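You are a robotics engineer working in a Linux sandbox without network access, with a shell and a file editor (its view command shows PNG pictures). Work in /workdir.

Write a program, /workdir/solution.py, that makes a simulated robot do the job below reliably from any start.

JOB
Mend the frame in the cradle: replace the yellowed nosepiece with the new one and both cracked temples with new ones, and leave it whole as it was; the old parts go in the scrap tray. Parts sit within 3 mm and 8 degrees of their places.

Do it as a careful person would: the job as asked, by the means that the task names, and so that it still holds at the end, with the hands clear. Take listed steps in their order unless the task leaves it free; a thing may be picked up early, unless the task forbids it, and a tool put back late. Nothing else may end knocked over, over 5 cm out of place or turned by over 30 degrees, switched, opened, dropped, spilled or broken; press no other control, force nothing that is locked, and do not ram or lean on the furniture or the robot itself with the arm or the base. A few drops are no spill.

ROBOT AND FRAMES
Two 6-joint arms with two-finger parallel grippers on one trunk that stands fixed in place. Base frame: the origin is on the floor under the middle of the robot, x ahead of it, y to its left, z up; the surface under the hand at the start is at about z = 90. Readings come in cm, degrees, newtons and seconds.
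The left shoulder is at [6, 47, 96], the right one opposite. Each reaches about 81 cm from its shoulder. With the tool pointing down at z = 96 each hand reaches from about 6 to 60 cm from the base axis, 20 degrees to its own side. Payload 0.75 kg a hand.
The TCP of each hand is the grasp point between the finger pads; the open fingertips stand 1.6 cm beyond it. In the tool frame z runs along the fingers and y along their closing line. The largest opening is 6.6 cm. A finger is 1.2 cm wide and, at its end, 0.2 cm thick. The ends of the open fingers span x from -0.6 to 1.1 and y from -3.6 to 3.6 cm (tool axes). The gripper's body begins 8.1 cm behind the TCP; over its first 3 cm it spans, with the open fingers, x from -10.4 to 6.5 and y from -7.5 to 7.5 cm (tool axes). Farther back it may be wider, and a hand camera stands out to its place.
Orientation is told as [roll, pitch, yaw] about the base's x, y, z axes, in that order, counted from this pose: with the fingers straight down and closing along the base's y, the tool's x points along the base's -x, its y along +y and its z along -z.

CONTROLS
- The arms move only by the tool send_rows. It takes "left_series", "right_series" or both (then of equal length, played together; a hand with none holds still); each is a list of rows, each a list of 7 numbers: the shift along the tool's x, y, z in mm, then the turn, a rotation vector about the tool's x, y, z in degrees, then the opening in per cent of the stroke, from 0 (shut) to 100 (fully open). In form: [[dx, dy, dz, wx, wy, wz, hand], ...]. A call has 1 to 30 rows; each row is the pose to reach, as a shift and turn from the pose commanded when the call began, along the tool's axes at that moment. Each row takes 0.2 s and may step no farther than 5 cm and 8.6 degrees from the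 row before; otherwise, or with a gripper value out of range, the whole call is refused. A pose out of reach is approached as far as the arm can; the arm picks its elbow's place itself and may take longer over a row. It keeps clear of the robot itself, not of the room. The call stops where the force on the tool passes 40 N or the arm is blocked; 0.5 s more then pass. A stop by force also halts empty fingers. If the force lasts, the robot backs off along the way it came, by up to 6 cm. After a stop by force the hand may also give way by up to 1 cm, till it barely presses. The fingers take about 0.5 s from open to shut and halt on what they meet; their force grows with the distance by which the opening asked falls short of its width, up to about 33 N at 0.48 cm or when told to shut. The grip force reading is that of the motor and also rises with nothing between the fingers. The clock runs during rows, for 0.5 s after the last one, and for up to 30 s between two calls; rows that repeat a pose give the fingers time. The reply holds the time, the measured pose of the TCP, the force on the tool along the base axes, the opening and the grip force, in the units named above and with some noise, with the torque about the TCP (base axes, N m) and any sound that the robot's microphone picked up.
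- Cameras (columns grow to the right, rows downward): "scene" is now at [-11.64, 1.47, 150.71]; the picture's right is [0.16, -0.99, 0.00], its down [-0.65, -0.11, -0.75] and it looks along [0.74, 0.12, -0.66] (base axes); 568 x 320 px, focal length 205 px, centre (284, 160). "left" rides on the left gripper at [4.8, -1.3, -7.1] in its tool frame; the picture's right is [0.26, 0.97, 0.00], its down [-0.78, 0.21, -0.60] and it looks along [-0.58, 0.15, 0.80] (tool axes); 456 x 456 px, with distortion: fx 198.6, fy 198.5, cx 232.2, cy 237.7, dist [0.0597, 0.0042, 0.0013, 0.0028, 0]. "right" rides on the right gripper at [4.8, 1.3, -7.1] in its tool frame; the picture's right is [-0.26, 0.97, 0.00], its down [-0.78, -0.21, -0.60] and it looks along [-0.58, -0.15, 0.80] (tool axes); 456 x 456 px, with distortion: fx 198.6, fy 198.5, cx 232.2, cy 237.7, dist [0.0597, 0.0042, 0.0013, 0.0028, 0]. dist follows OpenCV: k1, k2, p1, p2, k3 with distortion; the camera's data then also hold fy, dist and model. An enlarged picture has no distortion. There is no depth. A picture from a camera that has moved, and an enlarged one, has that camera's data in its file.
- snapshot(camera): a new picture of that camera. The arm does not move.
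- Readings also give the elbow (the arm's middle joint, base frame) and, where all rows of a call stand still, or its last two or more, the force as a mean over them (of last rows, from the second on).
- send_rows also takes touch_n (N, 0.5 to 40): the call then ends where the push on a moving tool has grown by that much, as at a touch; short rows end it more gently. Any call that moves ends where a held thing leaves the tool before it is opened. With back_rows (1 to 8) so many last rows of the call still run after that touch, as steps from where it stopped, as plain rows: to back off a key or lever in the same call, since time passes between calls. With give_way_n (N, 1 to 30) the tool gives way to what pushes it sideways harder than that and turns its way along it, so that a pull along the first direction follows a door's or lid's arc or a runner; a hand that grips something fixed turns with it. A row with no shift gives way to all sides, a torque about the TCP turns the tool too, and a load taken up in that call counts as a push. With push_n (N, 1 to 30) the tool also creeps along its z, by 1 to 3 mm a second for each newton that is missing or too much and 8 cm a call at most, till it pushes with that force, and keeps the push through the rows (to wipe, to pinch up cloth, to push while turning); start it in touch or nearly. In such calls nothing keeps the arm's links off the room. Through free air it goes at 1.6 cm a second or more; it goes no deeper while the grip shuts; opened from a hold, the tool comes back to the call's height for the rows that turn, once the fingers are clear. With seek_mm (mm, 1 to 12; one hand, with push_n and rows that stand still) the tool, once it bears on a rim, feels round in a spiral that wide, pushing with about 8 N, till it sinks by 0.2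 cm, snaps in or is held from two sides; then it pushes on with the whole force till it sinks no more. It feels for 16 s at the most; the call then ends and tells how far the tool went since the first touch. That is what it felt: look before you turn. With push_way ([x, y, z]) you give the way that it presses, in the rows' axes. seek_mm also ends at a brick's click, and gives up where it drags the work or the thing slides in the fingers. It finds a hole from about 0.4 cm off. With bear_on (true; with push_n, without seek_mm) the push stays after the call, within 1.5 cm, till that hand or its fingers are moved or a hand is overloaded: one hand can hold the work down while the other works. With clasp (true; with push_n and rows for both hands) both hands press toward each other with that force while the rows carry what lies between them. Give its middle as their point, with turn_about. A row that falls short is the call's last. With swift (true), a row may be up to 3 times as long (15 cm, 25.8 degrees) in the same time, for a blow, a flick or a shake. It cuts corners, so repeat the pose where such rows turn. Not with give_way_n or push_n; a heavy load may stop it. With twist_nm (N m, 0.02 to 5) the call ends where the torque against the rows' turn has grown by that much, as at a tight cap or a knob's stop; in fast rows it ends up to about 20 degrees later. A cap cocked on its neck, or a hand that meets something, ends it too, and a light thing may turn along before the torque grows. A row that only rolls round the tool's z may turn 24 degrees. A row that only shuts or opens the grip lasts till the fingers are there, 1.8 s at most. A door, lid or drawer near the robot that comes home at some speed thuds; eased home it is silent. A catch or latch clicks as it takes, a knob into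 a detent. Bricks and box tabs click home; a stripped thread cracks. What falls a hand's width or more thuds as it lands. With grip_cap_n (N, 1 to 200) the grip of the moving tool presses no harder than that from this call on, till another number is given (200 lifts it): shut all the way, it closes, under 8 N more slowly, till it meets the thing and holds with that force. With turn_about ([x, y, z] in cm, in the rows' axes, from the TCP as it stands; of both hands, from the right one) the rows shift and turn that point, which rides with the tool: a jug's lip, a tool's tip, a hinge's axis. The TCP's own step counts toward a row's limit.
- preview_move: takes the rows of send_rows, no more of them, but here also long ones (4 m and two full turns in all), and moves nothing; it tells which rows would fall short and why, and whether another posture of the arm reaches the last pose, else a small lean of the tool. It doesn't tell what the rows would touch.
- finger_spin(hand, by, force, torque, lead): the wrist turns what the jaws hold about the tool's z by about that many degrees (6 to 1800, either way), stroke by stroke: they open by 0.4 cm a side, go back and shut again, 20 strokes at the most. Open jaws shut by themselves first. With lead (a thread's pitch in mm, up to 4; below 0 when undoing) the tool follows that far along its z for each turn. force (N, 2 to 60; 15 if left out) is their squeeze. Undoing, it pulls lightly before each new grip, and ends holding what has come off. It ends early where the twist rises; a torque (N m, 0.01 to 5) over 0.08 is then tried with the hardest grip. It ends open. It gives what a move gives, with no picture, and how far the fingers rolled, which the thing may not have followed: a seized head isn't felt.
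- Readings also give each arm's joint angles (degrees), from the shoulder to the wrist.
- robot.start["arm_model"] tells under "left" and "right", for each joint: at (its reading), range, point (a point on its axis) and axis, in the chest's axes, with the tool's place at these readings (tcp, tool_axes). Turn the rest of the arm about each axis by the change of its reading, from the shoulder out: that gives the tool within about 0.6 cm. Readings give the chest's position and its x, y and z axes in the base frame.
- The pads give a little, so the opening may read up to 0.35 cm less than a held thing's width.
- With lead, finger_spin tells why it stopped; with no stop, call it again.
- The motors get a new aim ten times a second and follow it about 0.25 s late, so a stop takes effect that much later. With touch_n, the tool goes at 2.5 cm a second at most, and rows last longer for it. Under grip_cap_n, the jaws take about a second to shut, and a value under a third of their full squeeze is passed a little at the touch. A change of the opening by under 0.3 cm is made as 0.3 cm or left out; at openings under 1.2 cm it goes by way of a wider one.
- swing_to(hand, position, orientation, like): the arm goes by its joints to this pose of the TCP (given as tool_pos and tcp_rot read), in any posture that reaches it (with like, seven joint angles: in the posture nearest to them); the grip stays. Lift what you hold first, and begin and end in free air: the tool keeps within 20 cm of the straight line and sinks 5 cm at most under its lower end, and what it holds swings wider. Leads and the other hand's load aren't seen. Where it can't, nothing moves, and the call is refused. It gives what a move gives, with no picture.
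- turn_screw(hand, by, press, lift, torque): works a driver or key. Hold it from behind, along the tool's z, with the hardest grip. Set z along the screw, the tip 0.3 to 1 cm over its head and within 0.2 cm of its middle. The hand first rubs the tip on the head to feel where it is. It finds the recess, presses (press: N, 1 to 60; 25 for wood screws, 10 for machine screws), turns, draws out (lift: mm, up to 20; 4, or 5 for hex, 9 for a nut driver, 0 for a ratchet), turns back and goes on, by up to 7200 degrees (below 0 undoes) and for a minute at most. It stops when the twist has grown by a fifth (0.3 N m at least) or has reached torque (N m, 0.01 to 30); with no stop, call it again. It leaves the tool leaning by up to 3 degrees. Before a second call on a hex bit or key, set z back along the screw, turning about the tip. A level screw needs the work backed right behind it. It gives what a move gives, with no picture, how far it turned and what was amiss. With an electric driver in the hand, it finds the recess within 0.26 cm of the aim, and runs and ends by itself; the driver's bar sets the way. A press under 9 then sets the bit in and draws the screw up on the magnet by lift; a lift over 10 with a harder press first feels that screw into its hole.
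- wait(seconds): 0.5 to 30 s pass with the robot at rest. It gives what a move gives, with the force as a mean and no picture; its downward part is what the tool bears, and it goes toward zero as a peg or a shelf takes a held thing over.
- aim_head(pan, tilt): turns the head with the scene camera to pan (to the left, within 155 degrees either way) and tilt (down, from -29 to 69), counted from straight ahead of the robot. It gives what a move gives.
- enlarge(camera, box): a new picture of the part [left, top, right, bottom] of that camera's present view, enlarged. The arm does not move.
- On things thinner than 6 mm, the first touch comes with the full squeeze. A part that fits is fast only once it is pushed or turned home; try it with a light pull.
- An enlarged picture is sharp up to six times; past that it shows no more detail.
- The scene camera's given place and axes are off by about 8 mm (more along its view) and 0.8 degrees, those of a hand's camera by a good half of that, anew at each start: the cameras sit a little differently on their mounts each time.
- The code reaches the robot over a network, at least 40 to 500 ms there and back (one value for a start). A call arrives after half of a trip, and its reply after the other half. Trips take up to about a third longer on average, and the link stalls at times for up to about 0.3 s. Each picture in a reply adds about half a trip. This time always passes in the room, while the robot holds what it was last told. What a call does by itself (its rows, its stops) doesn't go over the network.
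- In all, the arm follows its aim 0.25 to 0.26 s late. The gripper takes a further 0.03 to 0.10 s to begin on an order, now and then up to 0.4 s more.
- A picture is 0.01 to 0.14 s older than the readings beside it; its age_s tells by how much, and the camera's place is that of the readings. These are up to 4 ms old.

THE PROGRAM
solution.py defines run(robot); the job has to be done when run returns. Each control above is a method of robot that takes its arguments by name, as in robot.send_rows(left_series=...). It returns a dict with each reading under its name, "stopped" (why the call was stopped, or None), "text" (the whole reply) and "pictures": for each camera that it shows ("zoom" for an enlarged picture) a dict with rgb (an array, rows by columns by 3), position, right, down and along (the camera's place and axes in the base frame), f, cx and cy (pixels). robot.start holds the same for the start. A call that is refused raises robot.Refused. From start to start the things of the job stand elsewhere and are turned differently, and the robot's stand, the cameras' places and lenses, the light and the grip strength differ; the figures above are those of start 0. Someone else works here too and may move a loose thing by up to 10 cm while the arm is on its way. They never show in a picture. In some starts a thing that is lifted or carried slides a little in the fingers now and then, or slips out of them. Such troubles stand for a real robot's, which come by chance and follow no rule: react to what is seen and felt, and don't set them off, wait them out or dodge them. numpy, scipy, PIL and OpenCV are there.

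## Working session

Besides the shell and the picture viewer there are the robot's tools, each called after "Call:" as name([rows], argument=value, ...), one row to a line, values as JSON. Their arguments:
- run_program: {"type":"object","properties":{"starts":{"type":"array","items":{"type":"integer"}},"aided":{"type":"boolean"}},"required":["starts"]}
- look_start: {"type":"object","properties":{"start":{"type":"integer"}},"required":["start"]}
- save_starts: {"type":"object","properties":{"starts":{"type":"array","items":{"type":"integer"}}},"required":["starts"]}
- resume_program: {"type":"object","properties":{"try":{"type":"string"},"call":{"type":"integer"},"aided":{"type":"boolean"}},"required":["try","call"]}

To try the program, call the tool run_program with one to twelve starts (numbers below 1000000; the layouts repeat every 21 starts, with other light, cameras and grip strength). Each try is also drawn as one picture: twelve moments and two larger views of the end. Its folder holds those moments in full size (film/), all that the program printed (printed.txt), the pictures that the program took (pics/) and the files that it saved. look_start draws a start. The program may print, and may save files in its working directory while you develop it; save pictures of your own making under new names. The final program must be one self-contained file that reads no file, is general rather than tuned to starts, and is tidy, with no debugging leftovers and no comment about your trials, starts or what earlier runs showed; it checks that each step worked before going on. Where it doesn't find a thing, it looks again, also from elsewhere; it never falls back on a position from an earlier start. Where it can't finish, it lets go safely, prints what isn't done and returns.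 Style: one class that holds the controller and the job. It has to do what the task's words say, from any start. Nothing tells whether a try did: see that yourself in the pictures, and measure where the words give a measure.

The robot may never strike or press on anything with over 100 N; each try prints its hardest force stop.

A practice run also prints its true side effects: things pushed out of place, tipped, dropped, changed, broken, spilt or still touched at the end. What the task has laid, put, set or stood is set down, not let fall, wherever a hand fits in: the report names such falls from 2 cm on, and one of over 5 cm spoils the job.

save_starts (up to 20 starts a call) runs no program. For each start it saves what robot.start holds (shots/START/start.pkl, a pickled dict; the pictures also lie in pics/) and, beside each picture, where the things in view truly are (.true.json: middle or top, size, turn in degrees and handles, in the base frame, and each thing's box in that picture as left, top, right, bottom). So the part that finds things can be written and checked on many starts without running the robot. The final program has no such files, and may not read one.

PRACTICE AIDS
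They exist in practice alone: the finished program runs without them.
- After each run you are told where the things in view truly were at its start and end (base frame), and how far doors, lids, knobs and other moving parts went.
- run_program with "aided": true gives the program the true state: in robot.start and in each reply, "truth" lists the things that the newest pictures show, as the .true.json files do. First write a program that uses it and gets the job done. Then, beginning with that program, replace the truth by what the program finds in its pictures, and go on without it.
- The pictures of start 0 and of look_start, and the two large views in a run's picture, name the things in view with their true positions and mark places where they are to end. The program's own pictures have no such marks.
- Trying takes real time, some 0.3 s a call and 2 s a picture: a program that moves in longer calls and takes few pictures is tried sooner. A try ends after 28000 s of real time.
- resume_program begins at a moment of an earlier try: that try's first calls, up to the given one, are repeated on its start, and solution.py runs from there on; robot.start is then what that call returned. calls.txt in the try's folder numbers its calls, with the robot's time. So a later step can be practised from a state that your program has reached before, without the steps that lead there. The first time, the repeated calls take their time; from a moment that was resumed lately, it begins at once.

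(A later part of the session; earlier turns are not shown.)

```bash
cd /workdir; cat src/c_vision.py; cat dev/hooks.py; cat dev/rep.py
```

```text
# ------------------------------------------------------------------------------ pictures


def view_of(picture, correction=np.eye(4)):
    """An undistorted picture, rid of its colour cast, with the corrected pose of its camera."""
    axes = np.stack([picture["right"], picture["down"], picture["along"]], 1)
    T = correction @ pose(Rotation.from_matrix(axes).as_matrix(), picture["position"])
    image = cv2.GaussianBlur(picture["rgb"].astype("f4"), (0, 0), 0.8)
    some = image[::4, ::4].reshape(-1, 3)
    grey = some[(some.min(1) > 0.75 * some.max(1)) & (some.min(1) > 70) & (some.max(1) < 245)]
    if len(grey) > 500:
        image *= np.median(grey.mean(1, keepdims=True) / grey, 0)
    return Bag(T=T, image=image, size=np.array(image.shape[1::-1]), f=picture["f"],
               centre=np.array([picture["cx"], picture["cy"]], float), masks={}, hide=[], from_head=False)


def pixels(view, points):
    local = put(inv(view.T), points)
    return local[..., :2] / np.maximum(local[..., 2:], 0.3) * view.f + view.centre


def rays(view, uv):
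    uv = (np.asarray(uv, float) - view.centre) / view.f
    ray = np.concatenate([uv, np.ones(uv.shape[:-1] + (1,))], -1) @ view.T[:3, :3].T
    return ray / length(ray)[..., None]


def on_level(view, uv, z):
    """Where the pixels' rays meet a level plane."""
    ray = rays(view, uv)
    return view.T[:3, 3] + ray * (z - view.T[2, 3]) / ray[..., 2:]


def brighter(view):
    """The brightness of each pixel over that of the unshaded bench round it; only small things stand out."""
    grey = view.image.min(2)
    cm = int(np.clip(view.f / (view.T[2, 3] - BENCH), 3, 60))
    opened = cv2.morphologyEx(grey, cv2.MORPH_OPEN, np.ones((2 * cm + 1, 2 * cm + 1), "u1"))
    bench = percentile_filter(cv2.resize(grey, 2 * view.size // cm, interpolation=cv2.INTER_AREA), 80, 15)
    return grey / (np.maximum(opened, cv2.resize(bench, view.size)) + 1)


def mask(view, colour):
    """How well each pixel has the colour, from 0 to 1."""
    if colour not in view.masks:
        r, g, b = np.moveaxis(view.image, 2, 0)
        most, least = view.image.max(2), view.image.min(2)
        share = {
            "blue": lambda: ((b - np.maximum(r, g)) / (b + 12) - 0.19) / 0.16,
            "pale blue": lambda: (0.16 - np.abs((b - r) / (b + 12) - 0.24)) / 0.06,
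            "green": lambda: ((g - np.maximum(r, b)) / (g + 12) - 0.10) / 0.08,
            "red": lambda: ((r - np.maximum(g, b)) / (r + 12) - 0.30) / 0.15,
            "yellow": lambda: ((np.minimum(r, 1.3 * g) - b) / (r + 12) - 0.45) / 0.15,
            "black": lambda: (75 - most) / 20,
            "white": lambda: np.minimum((brighter(view) - 1.07) / 0.15, (least / (most + 1) - 0.65) / 0.1),
        }[colour]()
        view.masks[colour] = np.clip(share, 0, 1).astype("f4")
    return view.masks[colour]


def sample(image, uv):
    uv = np.asarray(uv, "f4")
    return cv2.remap(image, uv[..., 0], uv[..., 1], cv2.INTER_LINEAR, borderMode=cv2.BORDER_REPLICATE)


def cover(view, pieces, scale=1):
    """The pixels that convex pieces cover."""
    canvas = np.zeros(np.round(view.size[::-1] * scale).astype(int), "u1")
    for piece in pieces:
        if ((piece - view.T[:3, 3]) @ view.T[:3, 2]).min() > 0.5:
            hull = cv2.convexHull(((pixels(view, piece) + 0.5) * scale - 0.5).astype("f4"))
            cv2.fillConvexPoly(canvas, np.round(hull * 16).astype("i4"), 1, shift=4)
    return canvas


def outline(view, pieces, hide=(), step=4):
    """Samples along the silhouette: points, their pixels and the outward normals."""
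    found = [np.zeros((0, 7))]
    for piece in pieces:
        depth = (piece - view.T[:3, 3]) @ view.T[:3, 2]
        uv = pixels(view, piece)
        if depth.min() < 0.5 or (uv.max(0) < 0).any() or (uv.min(0) > view.size).any():
            continue
        a = cv2.convexHull(uv.astype("f4"), returnPoints=False)[:, 0]
        b = np.roll(a, -1)
        side = length(uv[b] - uv[a]) + 1e-9
        way = np.r_[0, np.cumsum(side)]
        along = np.arange(step / 2, way[-1], step)
        i = np.searchsorted(way, along) - 1
        a, b, t = a[i], b[i], ((along - way[i]) / side[i])[:, None]
        deep = t * depth[a, None] / (t * depth[a, None] + (1 - t) * depth[b, None])
        normal = (uv[b] - uv[a])[:, ::-1] * (1, -1) / side[i, None]
        found.append(np.c_[piece[a] + deep * (piece[b] - piece[a]), uv[a] + t * (uv[b] - uv[a]), normal])
    found = np.concatenate(found)
    found = found[((found[:, 3:5] > 3) & (found[:, 3:5] < view.size - 4)).all(1)]
    u, v = np.round(found[:, 3:5] + 2 * found[:, 5:]).astype(int).T
    covered = cover(view, pieces) | cv2.dilate(cover(view, hide), np.ones((7, 7), "u1"))
    return np.split(found[covered[v, u] == 0], (3, 5), axis=1)


def nearest_edges(view, uv, normal, reach, colour):
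    """Along each normal: the offset of the best edge out of the colour, and its strength."""
    steps = np.arange(-int(reach) - 5, int(reach) + 6.0)
    line = uv[:, None] + steps[:, None] * normal[:, None]
    seen = sample(view.image, line)
    slope = np.zeros(seen.shape[:2])
    slope[:, 1:-1] = length(seen[:, 2:] - seen[:, :-2])
    strength = slope / (slope + 25) * ((line > 0) & (line < view.size - 1)).all(2)
    if colour:
        share = sample(mask(view, colour), line)
        strength[:, 3:-3] *= np.clip(share[:, :-6] - share[:, 6:], 0, 1)
    nearness = np.exp(-0.5 * (steps / max(0.8 * reach, 1.5)) ** 2)
    rows = np.arange(len(uv))
    best = (strength * nearness)[:, 5:-5].argmax(1) + 5
    weight = strength[rows, best]
    best += slope[rows[:, None], best[:, None] + np.arange(-2, 3)].argmax(1) - 2
    around = best[:, None] + np.arange(-2, 3)
    peak = np.maximum(slope[rows[:, None], around] - 0.5 * slope[rows, best, None], 0) + 1e-6
    return (peak * steps[around]).sum(1) / peak.sum(1), np.where(weight > 0.15, weight, 0)


def fit(pieces, T, views, colour, spread, reaches=(16, 10, 6, 4, 3, 3), prior=None, pivot=None):
    """Move a shape from the pose T until its silhouette lies on the edges in the views.

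    Spread tells how far (three shifts, three turns) it may be from the prior pose.  Returns the
    pose, the share and number of silhouette samples matched, and the covariance about the pivot.
    """
    prior = T if prior is None else prior
    pivot = np.concatenate(pieces).mean(0) if pivot is None else pivot
    for reach in reaches:
        middle, terms = put(T, pivot), []
        for view in views:
            points, uv, normal = outline(view, placed(T, pieces), view.hide)
            if len(points):
                local = put(inv(view.T), points)
                across = np.c_[normal, -(normal * local[:, :2]).sum(1) / local[:, 2]]
                gain = view.f / local[:, 2:] * across @ view.T[:3, :3].T
                terms.append(np.c_[gain, np.radians(np.cross(points - middle, gain)),
                                   np.c_[nearest_edges(view, uv, normal, reach, colour)]])
        if not terms:
            return Bag(T=T, share=0, count=0, crispness=0)
        terms = np.concatenate(terms)
        J, offset, weight = terms[:, :6], terms[:, 6], terms[:, 7]
        back = np.r_[put(prior, pivot) - middle, angle(prior @ inv(T))]
        spring = np.diag((6 + reach ** 2 / 2) / np.square(spread))
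        step = np.zeros(6)
        for width in (1, 0.6, 0.4, 0.3, 0.3):
            w = weight / (1 + ((offset - J @ step) / max(0.7, reach * width)) ** 2)
            step = np.linalg.solve(J.T @ (J * w[:, None]) + spring, J.T @ (w * offset) + spring @ back)
        T = shift(middle + step[:3]) @ pose(turn(step[3:])) @ shift(-middle) @ T
    matched = (weight > 0) & (np.abs(offset - J @ step) < 1.5)
    doubt = np.linalg.inv(J[matched].T @ J[matched] / 9 + np.diag(1 / np.square(spread)))
    return Bag(T=T, share=matched.mean(), count=matched.sum(), crispness=(weight * matched).mean(), doubt=doubt)


def slide(pieces, trials, view, colour, reach):
    """Rough search: each trial pose swung about the camera to cover the colour; the best first."""
    scale = 0.35
    border = int(reach * scale) + 1
    field = (mask(view, colour) - 0.25) * (1 - cover(view, view.hide))
    field = np.pad(cv2.resize(field, tuple(np.round(view.size * scale).astype(int)), interpolation=cv2.INTER_AREA), border)
    eye, found = view.T[:3, 3], []
    for T in trials:
        stencil = cover(view, placed(T, pieces), scale).astype("f4")
        _, score, _, at = cv2.minMaxLoc(cv2.matchTemplate(field, stencil, cv2.TM_CCORR))
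        uv = np.clip(pixels(view, put(T, np.concatenate(pieces).mean(0))), 0, view.size)
        swing = turn(np.degrees(np.cross(rays(view, uv), rays(view, uv + (np.array(at) - border) / scale))))
        found.append((score / np.sqrt(stencil.sum() + 1), shift(eye) @ pose(swing) @ shift(-eye) @ T))
    return [T for _, T in sorted(found, key=lambda item: -item[0])]


def near_and_far(view, T, middle, rolls=(-6, -3, 0, 3, 6), scales=(0.9, 0.95, 1, 1.05, 1.1)):
    """Trial poses that are rolled about, and moved along, the line of sight."""
    eye = view.T[:3, 3]
    return [shift(eye + (middle - eye) * far) @ pose(about((middle - eye) / length(middle - eye), roll))
            @ shift(-middle) @ T for roll, far in product(rolls, scales)]


def lying(thing, rest, yaw, point):
    """The pose of a thing that rests on the bench with its middle over the point."""
    T = pose(about(Z, yaw)) @ rest
    return shift(np.r_[(point - put(T, thing.marks.mean(0)))[:2], BENCH]) @ T


def grounded(view, thing, rest, T):
    """The resting pose that looks most like T."""
    middle, spin = thing.marks.mean(0), (T @ inv(rest))[:3, :3]
    point = on_level(view, pixels(view, put(T, middle)), BENCH + put(rest, middle)[2])
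    return lying(thing, rest, heading(spin[:2, 0] + spin[1::-1, 1] * (1, -1)), point)


def edge_colour(thing):
    """White is too like the bench to tell edges by."""
    return None if thing.colour == "white" else thing.colour


def worth(seen):
    return seen.share * min(seen.count, 40)


def refit(view, thing, rest, T, spread):
    """Fit a resting thing.  The head tells its distance badly, so there it is set back on the bench."""
    depth, tilt = 1 if view.from_head else 0.3, 10 if thing.level else 1
    twist = 0.05 if thing.place == "board" else 10 * spread
    seen = fit(thing.shape, T, [view], edge_colour(thing), (spread, spread, depth, tilt, tilt, twist))
    seen.rest, seen.T = rest, grounded(view, thing, rest, seen.T) if view.from_head else seen.T
    if not edge_colour(thing):      # the bench's grain makes faint edges anywhere
        seen.share = min(seen.share, 1.2 * seen.crispness)
    return seen


def nearby(view, thing, pieces):
    """The pose of a thing as known, and swung to where the pieces best cover its colour."""
    return [thing.at, *slide(pieces, [thing.at], view, thing.colour, view.f / 10)]


def fit_in_holder(view, part):
    """Fit a temple on the board together with the holders, since a shank alone tells its distance badly."""
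    holders = placed(inv(HOLDERS[part.seat]), HOLDER_SHAPES)
    whole = holders + [np.maximum(piece, (-9, -9, holders[0][:, 2].max())) for piece in part.shape[:2]]
    seen = max((fit(whole, T, [view], None, (0.7, 0.7, 0.5, 1.5, 1.5, 2), (24, 16, 10, 6, 4, 3), part.at)
                for T in nearby(view, part, part.shape[:2])), key=worth)
    view.hide += placed(seen.T, holders)
    return refit(view, part, part.rest, seen.T, 0.15) if seen.share > 0.65 else Bag(share=0, count=0)


def match(view, thing, point, reach):
    """The best fit of a thing that lies within reach of a point; once handled, it may rest in any way."""
    reach = reach * view.f / length(point - view.T[:3, 3])
    rests = shift(thing.level * Z) @ thing.rests[:None if thing.handled else 1]
    return max((refit(view, thing, rest, grounded(view, thing, rest, T), 1) for rest in rests
                for T in slide(thing.shape, [lying(thing, rest, yaw, point) for yaw in thing.yaws],
                               view, thing.colour, reach)[:5]), key=worth)


def miscoloured(part, T, views, seat):
    """How much of a temple's end isn't blue where its shank would be, or is blue where its peg would be."""
    wrong, whole = 0, 1
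    above_mouth = np.clip(put(inv(T), seat[:3, 3])[2], -part.peg, 0)
    for view in views:
        shank, peg = (cover(view, [put(T, np.c_[piece[:, :2], np.clip(piece[:, 2], above_mouth, 1)])]) for piece in part.shape[::2])
        seen, blue = 1 - cover(view, view.hide), mask(view, part.colour)
        wrong += (seen * np.where(shank, 1 - blue, peg * blue)).sum()
        whole += (seen * (shank | peg)).sum()
    return wrong / whole


def fit_held(part, hand, views, seat):
    """Fit a part that the hand holds; it is where it was, unless it fits clearly better having slid.

    The pads keep a temple from twisting, which is better than its glossy faces would show.
    """
    was, spread = hand @ part.in_hand, (0.3, 0.3, 0.3, 3, 3, 2) if part.top else (0.3, 0.3, 0.08, 3, 3, 0.02)

    def measure(up, across, pivot, reaches):
        T = hand @ shift(FINGERTIP) @ pose(about(Y, pivot)) @ shift(-FINGERTIP) @ part.in_hand
        T = shift(up * T[:3, 2] + across * np.cross(T[:3, 2], hand[:3, 1])) @ T
        seen = fit(part.shape[:-1], T, views, edge_colour(part), spread, reaches, pivot=0 * Z)
        seen = fit(part.shape, seen.T, views, None, spread, (5, 4, 3), prior=T, pivot=0 * Z)
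        seen.wrong = 0 if part.top else miscoloured(part, seen.T, views, seat)
        sunk = max(seat[2, 3] - seen.T[2, 3] - 0.1, 0)
        seen.merit = seen.share - seen.wrong - sunk - 0.1 * length((seen.T - was)[:3, 3]) - 0.004 * abs(pivot)
        return seen

    fits = [measure(0, 0, 0, reaches) for reaches in ((12, 8, 5), (30, 20, 12, 8, 5))]
    if max(seen.merit for seen in fits) < 0.66:
        fits += [measure(*slid, (24, 14, 8, 5)) for slid in grid(np.arange(-0.8, 1.3, 0.4), (-0.35, 0, 0.35), (-14, 0, 14)).T]
    return max(fits, key=lambda seen: seen.merit * np.sqrt(seen.count / seen.share if seen.share else 0))


def unexplained(view, colour):
    """The mask of a colour without what the things known account for."""
    return mask(view, colour) * (1 - cv2.dilate(cover(view, view.hide), np.ones((5, 5), "u1")))


def blobs(view, colour, radius, region):
    """The points of a level region round which most of a colour shows, the likeliest first."""
    width = 0.4 * radius * view.f / length(region.mean(0) - view.T[:3, 3])
    found = unexplained(view, colour) * cover(view, [region])
    mass = cv2.GaussianBlur(found, (0, 0), width) - 0.7 * cv2.GaussianBlur(found, (0, 0), 2 * width)
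    while mass.max() > 0.004:
        uv = cv2.minMaxLoc(mass)[3]
        cv2.circle(mass, uv, int(3 * width), 0, -1)
        yield on_level(view, uv, region[0, 2] + 1)


def patches(view, colour):
    """The outlines, at the bench's level, of the sizeable patches of a colour; narrow black ones are shadows."""
    narrow = int(2.8 * view.f / length(on_level(view, view.size / 2, BENCH) - view.T[:3, 3])) if colour == "black" else 1
    found = cv2.morphologyEx((unexplained(view, colour) > 0.5).astype("u1"), cv2.MORPH_CLOSE, np.ones((7, 7), "u1"))
    found = cv2.morphologyEx(found, cv2.MORPH_OPEN, np.ones((narrow | 1, narrow | 1), "u1"))
    outlines = [on_level(view, uv[:, 0], BENCH + 0.5)
                for uv in cv2.findContours(found, cv2.RETR_EXTERNAL, cv2.CHAIN_APPROX_SIMPLE)[0]]
    return [points for points in outlines if cv2.contourArea(cv2.convexHull(points[:, :2].astype("f4"))) > 5]



# ---- development hooks
import pickle, json, time, base64, zlib, traceback
from PIL import Image
np.set_printoptions(precision=2, suppress=True, linewidth=170)
QUIET = [0]
_call = Mender.call
def call(self, control, **a):
    self.ncall = getattr(self, 'ncall', 0) + 1
    class R:
        def __getattr__(s, n):
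            def f(**k):
                rep = getattr(robot, n)(**k)
                if 'zoom' in rep.get('pictures', {}): self.pic = rep['pictures']['zoom']
                for l in rep['text'].split('\n'):
                    if n not in ('enlarge', 'snapshot') and not l.startswith(('time_s', 'left_', 'right_', 'chest', 'head pan')) and 'joints allow' not in l and 'stops so far' not in l: log('   >>', self.ncall, l[:170])
                return rep
            return f
    robot = self.robot; self.robot = R()
    try: return _call(self, control, **a)
    finally: self.robot = robot
Mender.call = call
LOGF = []
def log(*a):
    if not LOGF: LOGF.append(open('log.txt', 'w') if CUR and hasattr(CUR[-1].robot, 'send_rows') else None)
    print(*a, file=LOGF[0], flush=True)
_fit = fit
def fit(*a, **k):
    r = _fit(*a, **k); fit.last = (round(float(r.share), 2), int(r.count)); return r
fit.last = None
def draw(view, pieces, im=None, col=(255, 0, 0)):
    im = np.clip(view.image, 0, 255).astype('u1') if im is None else im
    for u in outline(view, pieces, getattr(view, 'hide', ()), 3)[1]: im[int(u[1]):int(u[1]) + 2, int(u[0]):int(u[0]) + 2] = col
    return im
def describe(T):
    z = T[:3, 2]; yaw = heading(z); tilt = 180 - lean(T); M = pointing(yaw, tilt).T @ T[:3, :3]
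    return '(%.1f %.1f %.1f | %.0f %.0f %.0f)' % (*put(T, FINGERTIP), yaw, tilt, heading(M[:, 0]))
def where(T): return None if T is None else '(%.2f %.2f %.2f | yaw %.0f lean %.0f)' % (*T[:3, 3], heading(T[:3, 0]), lean(T))
STATES = {}; CUR = []
def mark(m, name):
    d = {k: v for k, v in m.__dict__.items() if k not in ('robot', 'now', 'pic', 'lenses', 'views', 'seen')}
    d['lenses'] = {k: {**p, 'rgb': np.zeros(p['rgb'].shape[:2] + (3,), 'u1')} for k, p in m.lenses.items()}
    STATES[name] = (m.ncall, base64.b64encode(zlib.compress(pickle.dumps(slim(d)))).decode())
    json.dump(STATES, open('states.json', 'w')); log('MARK', name, 'call', m.ncall, 't', m.now['time_s'], 'cpu %.0f' % time.process_time())
KEEP = ('level', 'at', 'place', 'rest', 'in_hand', 'handled')
def slim(d):
    out = {k: d[k] for k in ('lenses', 'sounds', 'ncall')}
    out['things'] = [{k: getattr(t, k) for k in KEEP if hasattr(t, k)} for t in (d['frame'], d['tray'], d['board'], *d['parts'])]
    out['clutter'] = d['clutter'].bulk
    out['arms'] = [{**{k: v for k, v in a.__dict__.items() if k not in ('other', 'load')}, 'load': a.load and a.load.name} for a in d['arms']]
    return out
def resume(robot):
    d = pickle.loads(zlib.decompress(base64.b64decode(STATE[1])))
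    m = Mender(Bag(start={**robot.start, 'pictures': d['lenses']})); m.robot = robot; m.sounds, m.ncall, m.clutter.bulk = d['sounds'], d['ncall'], d['clutter']
    for t, v in zip((m.frame, m.tray, m.board, *m.parts), d['things']): t.__dict__.update(v)
    for a, v in zip(m.arms, d['arms']): a.__dict__.update(v); a.load = next((p for p in m.parts if p.name == v['load']), None)
    return m
_init = Mender.__init__
def init(self, robot): _init(self, robot); self.ncall = 0; CUR.append(self)
Mender.__init__ = init
def run(robot):
    try: test(robot)
    except Exception:
        print(traceback.format_exc()[-900:])
    m = CUR[-1]; mark(m, 'end'); pickle.dump({k: v for k, v in m.now.items() if k != 'pictures'}, open('now.pkl', 'wb'))
def wrap(name, after=None, before=None):
    if not hasattr(Mender, name): return
    f = getattr(Mender, name)
    def g(self, *a, **k):
        if before: before(self, *a, **k)
        r = f(self, *a, **k)
        if after: after(self, r, *a, **k)
        return r
    setattr(Mender, name, g)
wrap('note', lambda m, r, t, seen: log('  note', m.ncall, t.name, r, '%.2f %d' % (seen.share, seen.count), where(getattr(seen, 'T', None))))
wrap('calibrate', lambda m, r, a: log('  calibrate', a.name, fit.last, a.mount[:3, 3], angle(a.mount)))
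wrap('locate', before=lambda m, a, rough=True: setattr(a, 'was', put(m.hand(a), FINGERTIP)),
     after=lambda m, r, a, rough=True: log('  locate', m.ncall, a.name, r is not None, fit.last, put(m.hand(a), FINGERTIP) - a.was))
wrap('travel', before=lambda m, a, T: log('  travel', m.ncall + 1, a.name, describe(T)))
VERB = [0]
def rel(m, arm):
    T = inv(m.seat(arm.load)) @ m.held(arm)
    return '%s %s' % (m.offset(arm), angle(T).round(1))
def show(m, arm, name):
    P = placed(m.held(arm), arm.load.shape)
    Image.fromarray(np.concatenate([draw(v, placed(m.frame.at, m.frame.shape), draw(v, P, None, (255, 255, 0))) for v in m.views], 1)).save(name + '.jpg', quality=88)
def after_sight(m, r, a, *k):
    log('  sight', m.ncall, r, '%.2f %d w%.2f' % (m.seen.share, m.seen.count, m.seen.wrong) if m.views else None, 'before', a.before, 'now', rel(m, a))
    if m.views: show(m, a, 'sight%03d' % m.ncall)
wrap('sight_load', after_sight, lambda m, a, *k: (setattr(a, 'before', m.offset(a)), setattr(m, 'views', None)))
wrap('plan_pull', lambda m, p, part: log('PULL', part.name, p.arm.name, describe(part.at @ part.grips[p.grip]), 'hold', describe(p.hold), 'lever %.1f gap %.1f score %.1f' % (p.lever, p.gap, p.score)))
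wrap('plan_fetch', lambda m, p, part: p.score > -99 and log('FETCH', part.name, p.arm.name, p.grip, describe(part.at @ part.grips[p.grip]), 'spot', where(p.spot), 'score %.1f' % p.score))
wrap('close_on', lambda m, r, a, part, g: log('  gripped', m.ncall, m.gap(a), put(m.hand(a), FINGERTIP) - put(part.at @ part.grips[g], FINGERTIP)))
wrap('bear', lambda m, r, a, T, p, f, *k: log('    bear', m.ncall, a.name, round(f[2]), put(m.hand(a), p) - put(T, p), m.now[a.name + '_ft_force']))
wrap('let_go', before=lambda m, a, place, away: log('  let go', m.ncall + 1, a.load.name, place, where(m.held(a)), 'low %.2f' % put(m.held(a), np.concatenate(a.load.shape))[:, 2].min()))
for _n in ('survey', 'pull', 'pick', 'discard', 'lay_aside', 'insert', 'press'):
    wrap(_n, lambda m, r, *a, _n=_n: mark(m, '%s%d' % (_n, m.ncall)))
_fit_held = fit_held
def fit_held(part, hand, views, seat):
    r = _fit_held(part, hand, views, seat)
    if LOGF and LOGF[0]:
        vs = [{**vars(v), 'masks': {}, 'image': cv2.imencode('.jpg', np.clip(v.image, 0, 255).astype('u1'), [1, 97, cv2.IMWRITE_JPEG_SAMPLING_FACTOR, cv2.IMWRITE_JPEG_SAMPLING_FACTOR_444])[1]} for v in views]
        pickle.dump(dict(name=part.name, in_hand=part.in_hand, hand=hand, views=vs, seat=seat, T=r.T), open('held%03d.pkl' % CUR[-1].ncall, 'wb'))
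    return r
_print = print
def print(*a, **k):
    _print(*a, **k)
    if 'file' not in k and LOGF and LOGF[0]: _print('!!', *a, file=LOGF[0], flush=True)
wrap('lift_off', lambda m, r, a, T: log('  lift off', m.ncall, r, 'iou %.2f' % m.iou))
wrap('trim', lambda m, r, a, p, g, w, later=0: log('  trim', m.ncall, np.array(m.misses), '->', put(m.hand(a), p) - g))
wrap('enter', lambda m, r, a, aside: log('  enter', m.ncall, r))
wrap('plan_press', lambda m, r, part: log('PRESS', r[0].name, describe(r[1]), 'reserve %.0f' % reserve(r[0], shift(2.5 * Z) @ r[1])))
wrap('touch_down', lambda m, r, a, T: log('  touch', m.ncall, put(r, FINGERTIP) - put(T, FINGERTIP)))
wrap('map_clutter', lambda m, r: log('  clutter', [(*b.min(0)[:2].round().astype(int).tolist(), *b.max(0)[:2].round().astype(int).tolist()) for b in m.clutter.bulk]))

wrap('shows', lambda m, r, part, region: log('  shows', m.ncall, part.name, r, 'area %.2f' % m.area))
LINES = []
wrap('line', lambda m, r, a, goal, *k, **kk: LINES.append('    line %d miss %s dq %s lead %s slack %s F %s' % (m.ncall, put(m.hand(a), FINGERTIP) - put(goal, FINGERTIP), m.joints(a) - joints_for(a, goal), a.lead, a.slack, m.now[a.name + '_ft_force'])))
_settle = Mender.settle
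def settle(self, *a, **k):
    try: return _settle(self, *a, **k)
    except RuntimeError:
        for l in LINES[-4:]: log(l)
        raise
Mender.settle = settle
wrap('check_frame', lambda m, r: log('  astray', m.ncall, r, '%.2f %.2f' % m.astray))

def fumble(m, arm, offset):
    """Test aid: carry the part by an offset, open and shut the fingers behind the program's back."""
    m.park(arm.other); m.travel(arm, shift(offset) @ m.hand(arm))
    m.robot.send_rows(**{arm.name + '_series': [[0] * 6 + [60]] * 4}); m.robot.send_rows(**{arm.name + '_series': [[0] * 6 + [60]] * 2})
    m.ncall += 2
    try: m.send(arm, [np.eye(4)] * 3)
    except RuntimeError as e: print(e)
    m.recover()
import sys,glob,re
for r in sys.argv[1:]:
  for d in sorted(glob.glob(f'/workdir/runs/{int(r):03d}*')):
    try: L=open(d+'/log.txt').read().split('\n')
    except: print(d,'no log'); continue
    out=[];n=0;f=None;lastf={}
    for i,l in enumerate(L):
        w=l.split()
        if not w: continue
        if w[0]=='PULL': out.append('|pull:%s,lv%s'%(l.split('(')[0].split()[-1][0],re.search(r'lever (\S+)',l)[1]))
        if w[0]=='sight': n+=1
        if w[0]=='gripped': out.append('g'+w[2])
        if 'heard' in l:
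            nxt=next((x.split() for x in L[i+1:i+4] if x.split()[:1]==['bear']),None)
            out.append(l.split('heard: ')[1].replace(' ','')+('@%s'%nxt[3] if nxt and nxt[1]==w[1] else '#'+w[1]))
        if 'stopped' in l and 'changed by as much' not in l: out.append('[STOP#%s %s]'%(w[1],l.split('): ')[-1][:48].replace('the force on the tool passed its limit at','')))
        if w[0]=='!!': out.append('[!! '+l[3:70]+']')
        if w[0]=='MARK':
            k=re.sub(r'\d','',w[1])
            if k=='insert': out.append('ins(%d)#%s'%(n,w[3])); n=0
            if k=='lay_aside': out.append('aside')
            if k=='pick': out.append('|pick#'+w[3])
            if k=='end': out.append('END %s calls cpu %s'%(w[3],w[-1]))
        if w[0]=='note' and 'False' in l and not (' 0.00 0 ' in l and 'new' not in l): out.append('(no %s#%s)'%(l.split(' False')[0].split()[-1],w[1]))
        if w[0]=='astray' and (float(w[4])>.3 or float(w[3])<.6): out.append('(astray %s %s)'%tuple(w[3:5]))
        if w[0]=='lift' and float(w[-1])>.35: out.append('iou'+w[-1])
        if w[0]=='shows' and float(w[-1])<1: out.append('a'+w[-1])
        if w[0]=='let' and ' tray ' in l: out.append('drop%.1f'%(float(w[-1])-90.4))
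    print(d.split('/')[-1],' '.join(out))
```

```bash
cd /workdir; python3 dev/rep.py 52 | cut -c1-700; grep -n "let go" -B12 runs/052_start168/log.txt | sed -n 1,60p | cut -c1-200
```

```text
052_start153 |pull:l,lv1.9 g0.85 pop@6 drop0.5 |pull:l,lv1.4 g0.75 pop@-16 drop1.0 |pull:l,lv1.8 g2.1 pop@-23 drop0.2 g1.75 |pick#184 ins(4)#220 snap@-18 g0.33 |pick#255 snap@-9 ins(4)#296 g0.33 |pick#313 snap@-9 ins(4)#345 END 349 calls cpu 32
052_start157 |pull:l,lv1.2 g0.74 pop@6 drop0.7 |pull:l,lv1.3 g0.67 pop@-16 drop0.7 |pull:l,lv1.9 g2.11 pop@12 drop0.1 g1.85 |pick#184 ins(5)#225 snap@-18 g0.32 |pick#259 snap@-15 ins(4)#293 g0.32 |pick#311 snap@-15 ins(6)#362 END 366 calls cpu 40
052_start160 |pull:l,lv1.2 g0.75 pop@8 drop0.7 |pull:l,lv1.3 g0.66 pop@6 drop0.5 |pull:l,lv1.8 g1.97 pop@10 drop0.5 g1.8 |pick#174 ins(4)#215 snap@-18 g0.32 |pick#248 snap@-6 ins(4)#281 g0.31 |pick#294 snap@-9 ins(4)#327 END 332 calls cpu 35
052_start161 |pull:l,lv1.9 g0.87 pop@8 drop0.5 |pull:l,lv1.5 g0.66 pop@-14 drop0.3 |pull:l,lv1.8 g2.14 pop@-30 drop0.7 (no nosepiece#179) g1.46 |pick#191 ins(5)#232 snap@-12 g0.31 |pick#269 snap@-12 ins(4)#303 g0.32 |pick#318 snap@-12 ins(4)#353 END 357 calls cpu 40
052_start168 |pull:l,lv1.2 g0.74 pop@8 drop0.6 |pull:l,lv1.4 g0.67 pop@-16 drop4.2 |pull:l,lv2.2 g2.11 pop@6 drop0.5 g1.71 |pick#170 aside g1.76 |pick#189 ins(5)#230 snap@-15 g0.32 |pick#266 snap@-3 ins(4)#299 g0.32 |pick#314 snap@-3 ins(4)#352 END 357 calls cpu 43
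052_start169 |pull:l,lv1.2 g0.74 pop@6 drop0.5 |pull:l,lv1.4 g0.66 pop@8 drop1.0 |pull:l,lv2.1 g2.11 pop@14 [STOP#149 the held thing left the tool; the commanded pose] [!! the yellowed nosepiece slipped out of the left hand] g1.64 |pick#172 drop0.0 g1.76 |pick#195 aside g1.76 |pick#214 ins(4)#249 snap@-12 g0.31 |pick#284 snap@-12 ins(4)#325 g0.31 |pick#339 snap@-15 ins(4)#374 END 379 calls cpu 46
052_start171 |pull:l,lv1.2 g0.73 pop@-12 drop0.7 |pull:l,lv1.3 g0.65 pop@4 drop1.1 |pull:l,lv1.8 g2.08 pop@18 drop0.4 g1.82 |pick#178 ins(4)#214 snap@-12 g0.31 |pick#246 snap@-15 ins(4)#285 g0.31 |pick#298 snap@-9 ins(4)#338 END 342 calls cpu 39
052_start172 |pull:l,lv1.9 g0.84 pop@6 drop0.4 |pull:l,lv1.4 g0.65 pop@4 drop1.0 |pull:l,lv1.7 g2.09 pop@14 drop0.7 g1.71 |pick#181 ins(4)#215 snap@-18 g0.3 |pick#253 snap@-12 ins(4)#286 g0.3 |pick#300 snap@-9 ins(4)#334 END 338 calls cpu 29
052_start175 |pull:l,lv1.9 g0.84 pop@8 drop0.6 |pull:l,lv1.4 g0.65 pop@4 drop1.1 |pull:l,lv1.7 g2.08 pop@-29 drop0.6 (no nosepiece#176) [!! the right hand missed the new nosepiece] g1.71 |pick#211 aside g1.77 |pick#231 ins(4)#267 snap@-21 g0.31 |pick#304 snap@-9 ins(4)#337 g0.31 |pick#353 snap@-6 ins(5)#399 END 403 calls cpu 54
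052_start176 |pull:l,lv1.3 g0.81 pop@8 drop0.8 [!! the cracked left temple isn't seen in the scrap tray] g0.65 |pick#88 drop-0.0 (no temple#101) |pull:l,lv1.4 g0.68 pop@8 drop1.0 |pull:l,lv1.7 g2.13 pop@-22 drop0.5 g1.65 |pick#204 ins(4)#242 snap@-15 g0.76 |pick#277 snap@-15 ins(4)#316 g0.76 |pick#332 snap@-15 ins(5)#382 END 386 calls cpu 43
052_start177 |pull:l,lv1.2 g0.73 pop@6 drop0.6 |pull:l,lv1.4 g0.67 pop@6 drop1.0 |pull:l,lv2.0 g2.16 pop@6 drop0.3 g1.62 |pick#172 aside g1.74 |pick#194 ins(4)#234 snap@-15 g0.31 |pick#271 snap@-6 ins(4)#304 g0.31 |pick#318 snap@-3 ins(5)#367 END 371 calls cpu 46
052_start179 |pull:l,lv1.2 g0.74 pop@6 drop0.7 |pull:l,lv1.3 g0.66 pop@6 drop1.1 |pull:l,lv1.8 g2.11 pop@6 drop0.3 g1.75 |pick#179 aside g1.75 |pick#198 ins(4)#232 snap@-15 g0.31 |pick#266 snap@-9 ins(4)#302 g0.32 |pick#320 snap@-6 ins(4)#359 END 363 calls cpu 45
36-    bear 47 right -12 [-0.04  0.33 -0.04] [0.1, 2.3, 13.4]
37-    bear 48 left 6 [-0.03  0.01 -0.02] [5.4, -3.9, -6.5]
38-    bear 49 right -15 [-0.03  0.23 -0.05] [-0.7, -4.2, 17.0]
39-   >> 50 heard: pop
40-    bear 50 left 8 [ 0.07 -0.26  0.89] [0.4, -0.1, -4.6]
41-    bear 52 right 0 [0.05 0.29 0.08] [1.4, 3.6, 1.5]
42-  lift off 56 None iou 0.19
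43-MARK pull56 call 56 t 119.5 cpu 8
44-  travel 57 right (26.0 -38.0 116.4 | 45 10 -0)
45-  travel 59 left (40.1 15.9 97.0 | -16 20 -180)
46-  note 60 scrap tray True 0.92 198 (39.67 16.76 89.78 | yaw -0 lean 0)
47-   >> 62 stopped in row 10 (left hand): the force on the tool changed by as much as was asked; the commanded pose now lies on the row's line, as far along as the tool got
48:  let go 63 cracked left temple tray (45.85 14.46 91.28 | yaw -105 lean 90) low 90.98
--
71-    bear 94 left 6 [ 0.04 -0.1   0.01] [0.4, -0.9, -9.0]
72-   >> 95 heard: pop
73-    bear 95 right -16 [-0.11  0.08 -0.04] [-0.4, -2.3, 17.7]
74-    bear 96 left 8 [ 0.1  -0.35  0.84] [1.8, -1.7, -3.3]
75-    bear 98 right 0 [-0.05  0.06  0.03] [1.3, 3.4, 1.4]
76-  lift off 102 None iou 0.01
77-MARK pull102 call 102 t 227.6 cpu 16
78-  travel 103 right (26.0 -38.0 116.4 | 45 10 -0)
79-  travel 104 left (40.6 15.8 96.8 | -165 28 0)
80-  note 106 scrap tray True 0.86 121 (39.40 16.64 89.89 | yaw 0 lean 1)
81-   >> 108 stopped in row 2 (left hand): the force on the tool changed by as much as was asked; the commanded pose now lies on the row's line, as far along as the tool got
82-   >> 109 stopped in row 1 (left hand): the force on the tool changed by as much as was asked; the commanded pose now lies on the row's line, as far along as the tool got
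83:  let go 110 cracked right temple tray (32.86 13.69 94.80 | yaw 105 lean 89) low 94.58
--
103-    bear 136 right -14 [-0.    0.16 -0.05] [0.2, 3.5, 14.1]
104-    bear 137 left 4 [0.04 0.02 0.01] [3.9, -3.2, -0.3]
105-    bear 138 right -18 [ 0.07  0.12 -0.06] [0.2, 1.2, 20.0]
106-   >> 139 heard: pop
107-    bear 139 left 6 [ 0.06 -0.01  0.18] [0.8, -0.1, -2.6]
108-    bear 141 right 0 [-0.04  0.14 -0.01] [0.6, 3.2, -0.2]
109-  lift off 145 None iou 0.12
110-MARK pull145 call 145 t 329.1 cpu 23
111-  travel 146 right (26.0 -38.0 116.4 | 45 10 -0)
112-  travel 147 left (39.5 16.1 97.9 | -47 12 53)
113-  note 149 scrap tray True 0.86 197 (39.36 16.52 89.88 | yaw -0 lean 1)
114-   >> 151 stopped in row 10 (left hand): the force on the tool changed by as much as was asked; the commanded pose now lies on the row's line, as far along as the tool got
115:  let go 152 yellowed nosepiece tray (38.86 16.23 91.47 | yaw 179 lean 39) low 90.90
--
119-  shows 158 yellowed nosepiece True area 3.06
120-FETCH new nosepiece right 91 (49.0 -26.2 90.5 | -7 4 180) spot (32.83 -6.13 90.51 | yaw -30 lean 20) score 1.7
121-  travel 160 right (49.1 -23.8 100.1 | -90 10 180)
122-  note 161 new nosepiece True 0.86 150 (48.68 -26.05 90.59 | yaw 170 lean 20)
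123-FETCH new nosepiece right 96 (49.5 -26.2 90.6 | -10 12 -0) spot (32.83 -6.13 90.51 | yaw -30 lean 20) score 1.9
124-  travel 162 right (48.8 -26.1 94.0 | -10 12 -0)
125-  note 163 new nosepiece True 0.87 218 (48.51 -26.11 90.59 | yaw 170 lean 19)
126-  trim 168 [0.17 0.1 ] -> [-0.03  0.1  -0.04]
127-  gripped 169 1.71 [-0.07 -0.03 -0.04]
128-MARK pick170 call 170 t 389.5 cpu 28
129-  travel 171 right (32.2 -5.7 93.5 | 148 12 -2)
130-   >> 174 stopped in row 6 (right hand): the force on the tool changed by as much as was asked; the commanded pose now lies on the row's line, as far along as the tool got
131:  let go 175 new nosepiece bench (32.51 -6.30 90.56 | yaw -29 lean 20) low 90.05
--
156-  trim 210 [0.19 0.04] -> [-0.01  0.06  0.61]
157-  locate 212 left True (0.78, 310) [ 0.01 -0.   -0.  ]
158-  locate 214 right True (0.93, 420) [-0.02  0.04  0.01]
159-  sight 215 True 0.79 308 w0.00 before [-0.1   0.22 -0.01] now [-0.06  0.23  0.01] [ 0.4  0.2 -0.3]
```

```bash
cd /workdir; grep -l "left the tool\|slipped out" runs/0[3-5]*/log.txt runs/0[3-5]*/printed.txt 2>/dev/null | xargs -n1 dirname | sort -u | while read d; do echo $d; grep -h -B3 "left the tool\|slipped out" $d/log.txt | cut -c1-130 | head -6; done; grep -h "note.*cracked.* True" runs/0[45]*/log.txt | cut -c1-120 | head -30
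```

```text
runs/048_start160
    bear 144 left 6 [-0. -0. -0.] [-7.9, 7.1, -8.6]
    bear 145 right -19 [-0.04 -0.01 -0.  ] [0.6, 2.0, 24.1]
   >> 146 heard: pop
   >> 146 stopped in row 2 (left hand): the held thing left the tool; the commanded pose is now the measured one
    bear 146 left 8 [ 0.11 -0.38  1.07] [-1.7, 0.3, -0.9]
!! the yellowed nosepiece slipped out of the left hand
runs/050_start160
  travel 60 right (26.0 -38.0 116.4 | 45 10 -0)
  travel 62 left (34.0 5.5 101.6 | -91 62 0)
!! the cracked left temple slipped out of the left hand
runs/051_start165
  travel 310 left (31.0 17.0 97.0 | -6 45 1)
!! the new right temple slipped out of the left hand
runs/052_start169
    bear 147 left 12 [0.01 0.03 0.02] [-1.3, 0.8, -12.4]
    bear 148 right -30 [ 0.1   0.   -0.09] [-0.2, -0.9, 33.4]
   >> 149 heard: pop
   >> 149 stopped in row 2 (left hand): the held thing left the tool; the commanded pose is now the measured one
    bear 149 left 14 [ 0.34 -0.74  2.49] [2.9, -2.4, 0.9]
!! the yellowed nosepiece slipped out of the left hand
  note 75 cracked left temple True 0.56 69 (30.18 3.12 90.21 | yaw -162 lean 90)
  note 77 cracked left temple True 0.90 158 (30.39 3.90 90.07 | yaw 18 lean 90)
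  note 79 cracked left temple True 0.85 149 (30.34 3.85 89.73 | yaw 18 lean 90)
  note 73 cracked left temple True 0.51 42 (50.14 25.14 90.21 | yaw 77 lean 90)
  note 80 cracked left temple True 0.64 138 (46.68 25.71 90.29 | yaw -104 lean 90)
  note 82 cracked left temple True 0.52 129 (46.84 25.69 90.36 | yaw -105 lean 90)
```

```bash
cd /workdir; for d in runs/047* runs/048* runs/052*; do echo "$(basename $d) $(grep -h 'PULL yellow' $d/log.txt | head -1 | cut -d' ' -f4-) $(grep -c 'left the tool' $d/log.txt) $(awk '/PULL yellow/{f=1} f&&/heard: pop/{g=1} g&&/bear.*left/{print $4,$5,$6,$7,$8; exit}' $d/log.txt)"; done | cut -c1-190
```

```text
047_start105 left (41.6 -0.8 92.6 | -103 32 180) hold (41.7 -4.8 91.8 | 29 49 16) lever 2.1 gap 1.8 score 0.8 0 12 [0.11 0.07 0.18] [-1.4,
047_start106 left (39.9 0.4 92.6 | -102 40 0) hold (40.9 -3.2 91.7 | 48 40 38) lever 1.9 gap 1.7 score 1.0 0 14 [ 0.22 -0.4 1.79]
047_start109 left (38.6 19.3 92.6 | -102 16 180) hold (39.5 16.2 91.8 | 47 49 35) lever 1.6 gap 1.3 score 0.7 0 10 [0.07 0.06 0.22] [1.3,
047_start116 left (40.1 -0.4 92.6 | -103 32 180) hold (40.8 -4.4 91.8 | 30 53 19) lever 2.0 gap 1.9 score 0.9 0 8 [ 0.2 -0.2 0.93]
047_start122 left (39.8 15.1 92.5 | -104 8 180) hold (39.9 11.5 91.8 | 45 51 38) lever 1.8 gap 1.4 score 0.9 0 12 [ 0.16 -0.2 1.05]
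047_start129 left (39.0 1.1 92.6 | -103 32 180) hold (39.7 -2.8 91.9 | 28 54 15) lever 2.0 gap 1.8 score 0.9 0 8 [ 0.13 -0.26 0.84]
047_start131 left (40.7 -0.5 92.6 | -89 40 180) hold (41.5 -3.8 91.7 | 63 41 40) lever 1.8 gap 1.6 score 1.0 0 14 [ 0.36 -0.51 2.02]
047_start133 left (40.1 19.7 92.5 | -103 8 180) hold (39.9 16.1 91.9 | 39 60 7) lever 1.8 gap 1.4 score 0.6 0 18 [ 0.43 -0.48 1.35]
047_start134 left (38.8 8.8 92.6 | -103 16 180) hold (39.4 5.1 91.8 | 37 54 38) lever 1.8 gap 1.6 score 1.0 0 8 [ 0.09 -0.13 0.67]
047_start135 left (39.7 -0.4 92.6 | -103 32 180) hold (40.2 -4.2 91.9 | 29 56 17) lever 2.0 gap 1.8 score 0.9 0 4 [ 0.05 -0.05 0.19]
047_start142 left (40.2 -0.4 92.6 | -102 32 180) hold (40.7 -4.3 91.8 | 29 53 22) lever 2.0 gap 1.7 score 0.8 0 18 [ 0.5 -0.75 3.42]
047_start145 left (41.8 9.0 92.6 | -103 16 -180) hold (42.4 5.4 91.8 | 36 53 40) lever 1.7 gap 1.5 score 0.9 0 10 [ 0.25 -0.16 0.55]
048_start149 left (40.7 20.3 92.5 | -102 8 -180) hold (41.6 17.0 91.8 | 44 55 39) lever 1.6 gap 1.2 score 0.8 0 10 [ 0.16 -0.09 0.79]
048_start152 left (39.3 -0.8 92.6 | -91 40 180) hold (40.2 -4.2 91.7 | 58 41 38) lever 1.8 gap 1.7 score 1.0 0 20 [ 0.11 -0.2 0.68]
048_start153 left (45.5 18.7 92.5 | 0 0 -76) hold (45.0 15.1 91.9 | 30 60 8) lever 1.8 gap 1.2 score 0.3 0 10 [ 0.11 -0.1 0.7
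048_start157 left (42.0 -1.4 92.6 | -103 32 180) hold (42.4 -5.2 91.7 | 47 37 30) lever 2.0 gap 1.7 score 0.9 0 12 [ 0.21 -0.34 1.48]
048_start159 left (45.7 -4.7 92.6 | -90 40 180) hold (46.7 -7.7 91.7 | 56 42 35) lever 1.6 gap 1.4 score 0.6 0 10 [ 0.14 -0.26 1.49]
048_start160 left (41.4 0.2 92.6 | -103 40 0) hold (42.3 -3.2 91.7 | 47 41 39) lever 1.8 gap 1.6 score 1.0 1 8 [ 0.11 -0.38 1.07]
048_start161 left (38.8 19.0 92.5 | -103 8 0) hold (38.8 15.8 91.8 | 55 50 -148) lever 1.6 gap 1.2 score 0.8 0 10 [0.02 0.16 0.13] [1.6,
048_start162 left (40.0 -0.9 92.6 | -103 32 -0) hold (39.7 -4.7 91.8 | 27 55 22) lever 1.9 gap 1.7 score 0.8 0 10 [0.12 0.07 0.23] [-7.7,
048_start163 left (39.0 -0.8 92.6 | -104 32 180) hold (39.4 -4.7 91.8 | 26 54 17) lever 2.0 gap 1.8 score 0.9 0 6 [0.13 0.11 0.21] [-2.5,
048_start164 left (41.2 13.8 92.5 | -102 8 180) hold (41.6 10.0 91.8 | 46 53 34) lever 1.9 gap 1.5 score 0.9 0 12 [ 0.13 -0.21 1.01]
048_start165 left (39.6 19.7 92.5 | 0 0 -77) hold (39.4 16.3 91.9 | 34 60 3) lever 1.7 gap 1.1 score 0.5 0 10 [ 0.2 -0.11 0.63]
048_start166 left (40.9 8.3 92.6 | -102 16 -180) hold (40.9 4.5 91.8 | 38 52 -136) lever 1.9 gap 1.6 score 0.9 0 10 [0.09 0.07 0.08] [5.5,
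052_start153 left (45.5 18.7 92.5 | 0 0 -76) hold (45.0 15.0 91.9 | 31 60 7) lever 1.8 gap 1.2 score 0.3 0 10 [ 0.09 -0.02 0.46]
052_start157 left (42.0 -1.5 92.6 | -104 40 -0) hold (43.0 -5.1 91.7 | 47 40 38) lever 1.9 gap 1.7 score 0.9 0 12 [ 0.2 -0.35 1.99]
052_start160 left (41.4 0.2 92.6 | -90 40 180) hold (42.1 -3.1 91.7 | 54 42 40) lever 1.8 gap 1.7 score 1.0 0 10 [ 0.36 -0.46 1.45]
052_start161 left (38.8 19.0 92.5 | -103 8 180) hold (38.9 15.4 91.9 | 37 61 12) lever 1.8 gap 1.4 score 0.7 0 14 [0.08 0.07 0.21] [3.2,
052_start168 left (40.2 -1.2 92.6 | -103 32 180) hold (40.3 -5.3 91.8 | 27 49 16) lever 2.2 gap 1.9 score 0.8 0 6 [ 0.06 -0.01 0.18]
052_start169 left (41.3 -0.5 92.6 | -104 32 180) hold (41.6 -4.6 91.8 | 29 48 17) lever 2.1 gap 1.9 score 0.9 1 14 [ 0.34 -0.74 2.49]
052_start171 left (40.3 -0.6 92.6 | -103 32 180) hold (40.4 -4.1 91.7 | 47 37 32) lever 1.8 gap 1.5 score 0.9 0 18 [ 0.59 -0.81 3.6
052_start172 left (41.5 19.6 92.5 | -102 8 180) hold (42.3 16.2 91.8 | 50 52 32) lever 1.7 gap 1.3 score 0.8 0 14 [ 0.24 -0.29 1.33]
052_start175 left (39.8 20.0 92.5 | -103 8 180) hold (39.8 16.7 91.9 | 39 61 9) lever 1.7 gap 1.3 score 0.7 0 14 [ 0.23 -0.29 0.98]
052_start176 left (40.7 10.2 92.6 | -104 16 180) hold (41.4 6.7 91.8 | 36 55 36) lever 1.7 gap 1.5 score 0.9 0 10 [ 0.25 -0.1 0.66]
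052_start177 left (39.8 -1.7 92.6 | -104 32 180) hold (40.4 -5.7 91.8 | 28 52 17) lever 2.0 gap 1.9 score 0.9 0 6 [ 0.12 -0.04 0.35]
052_start179 left (39.4 -0.5 92.6 | -103 32 180) hold (39.4 -3.9 91.7 | 45 39 -148) lever 1.8 gap 1.5 score 0.9 0 6 [0.17 0.01 0.54] [1.7,
```

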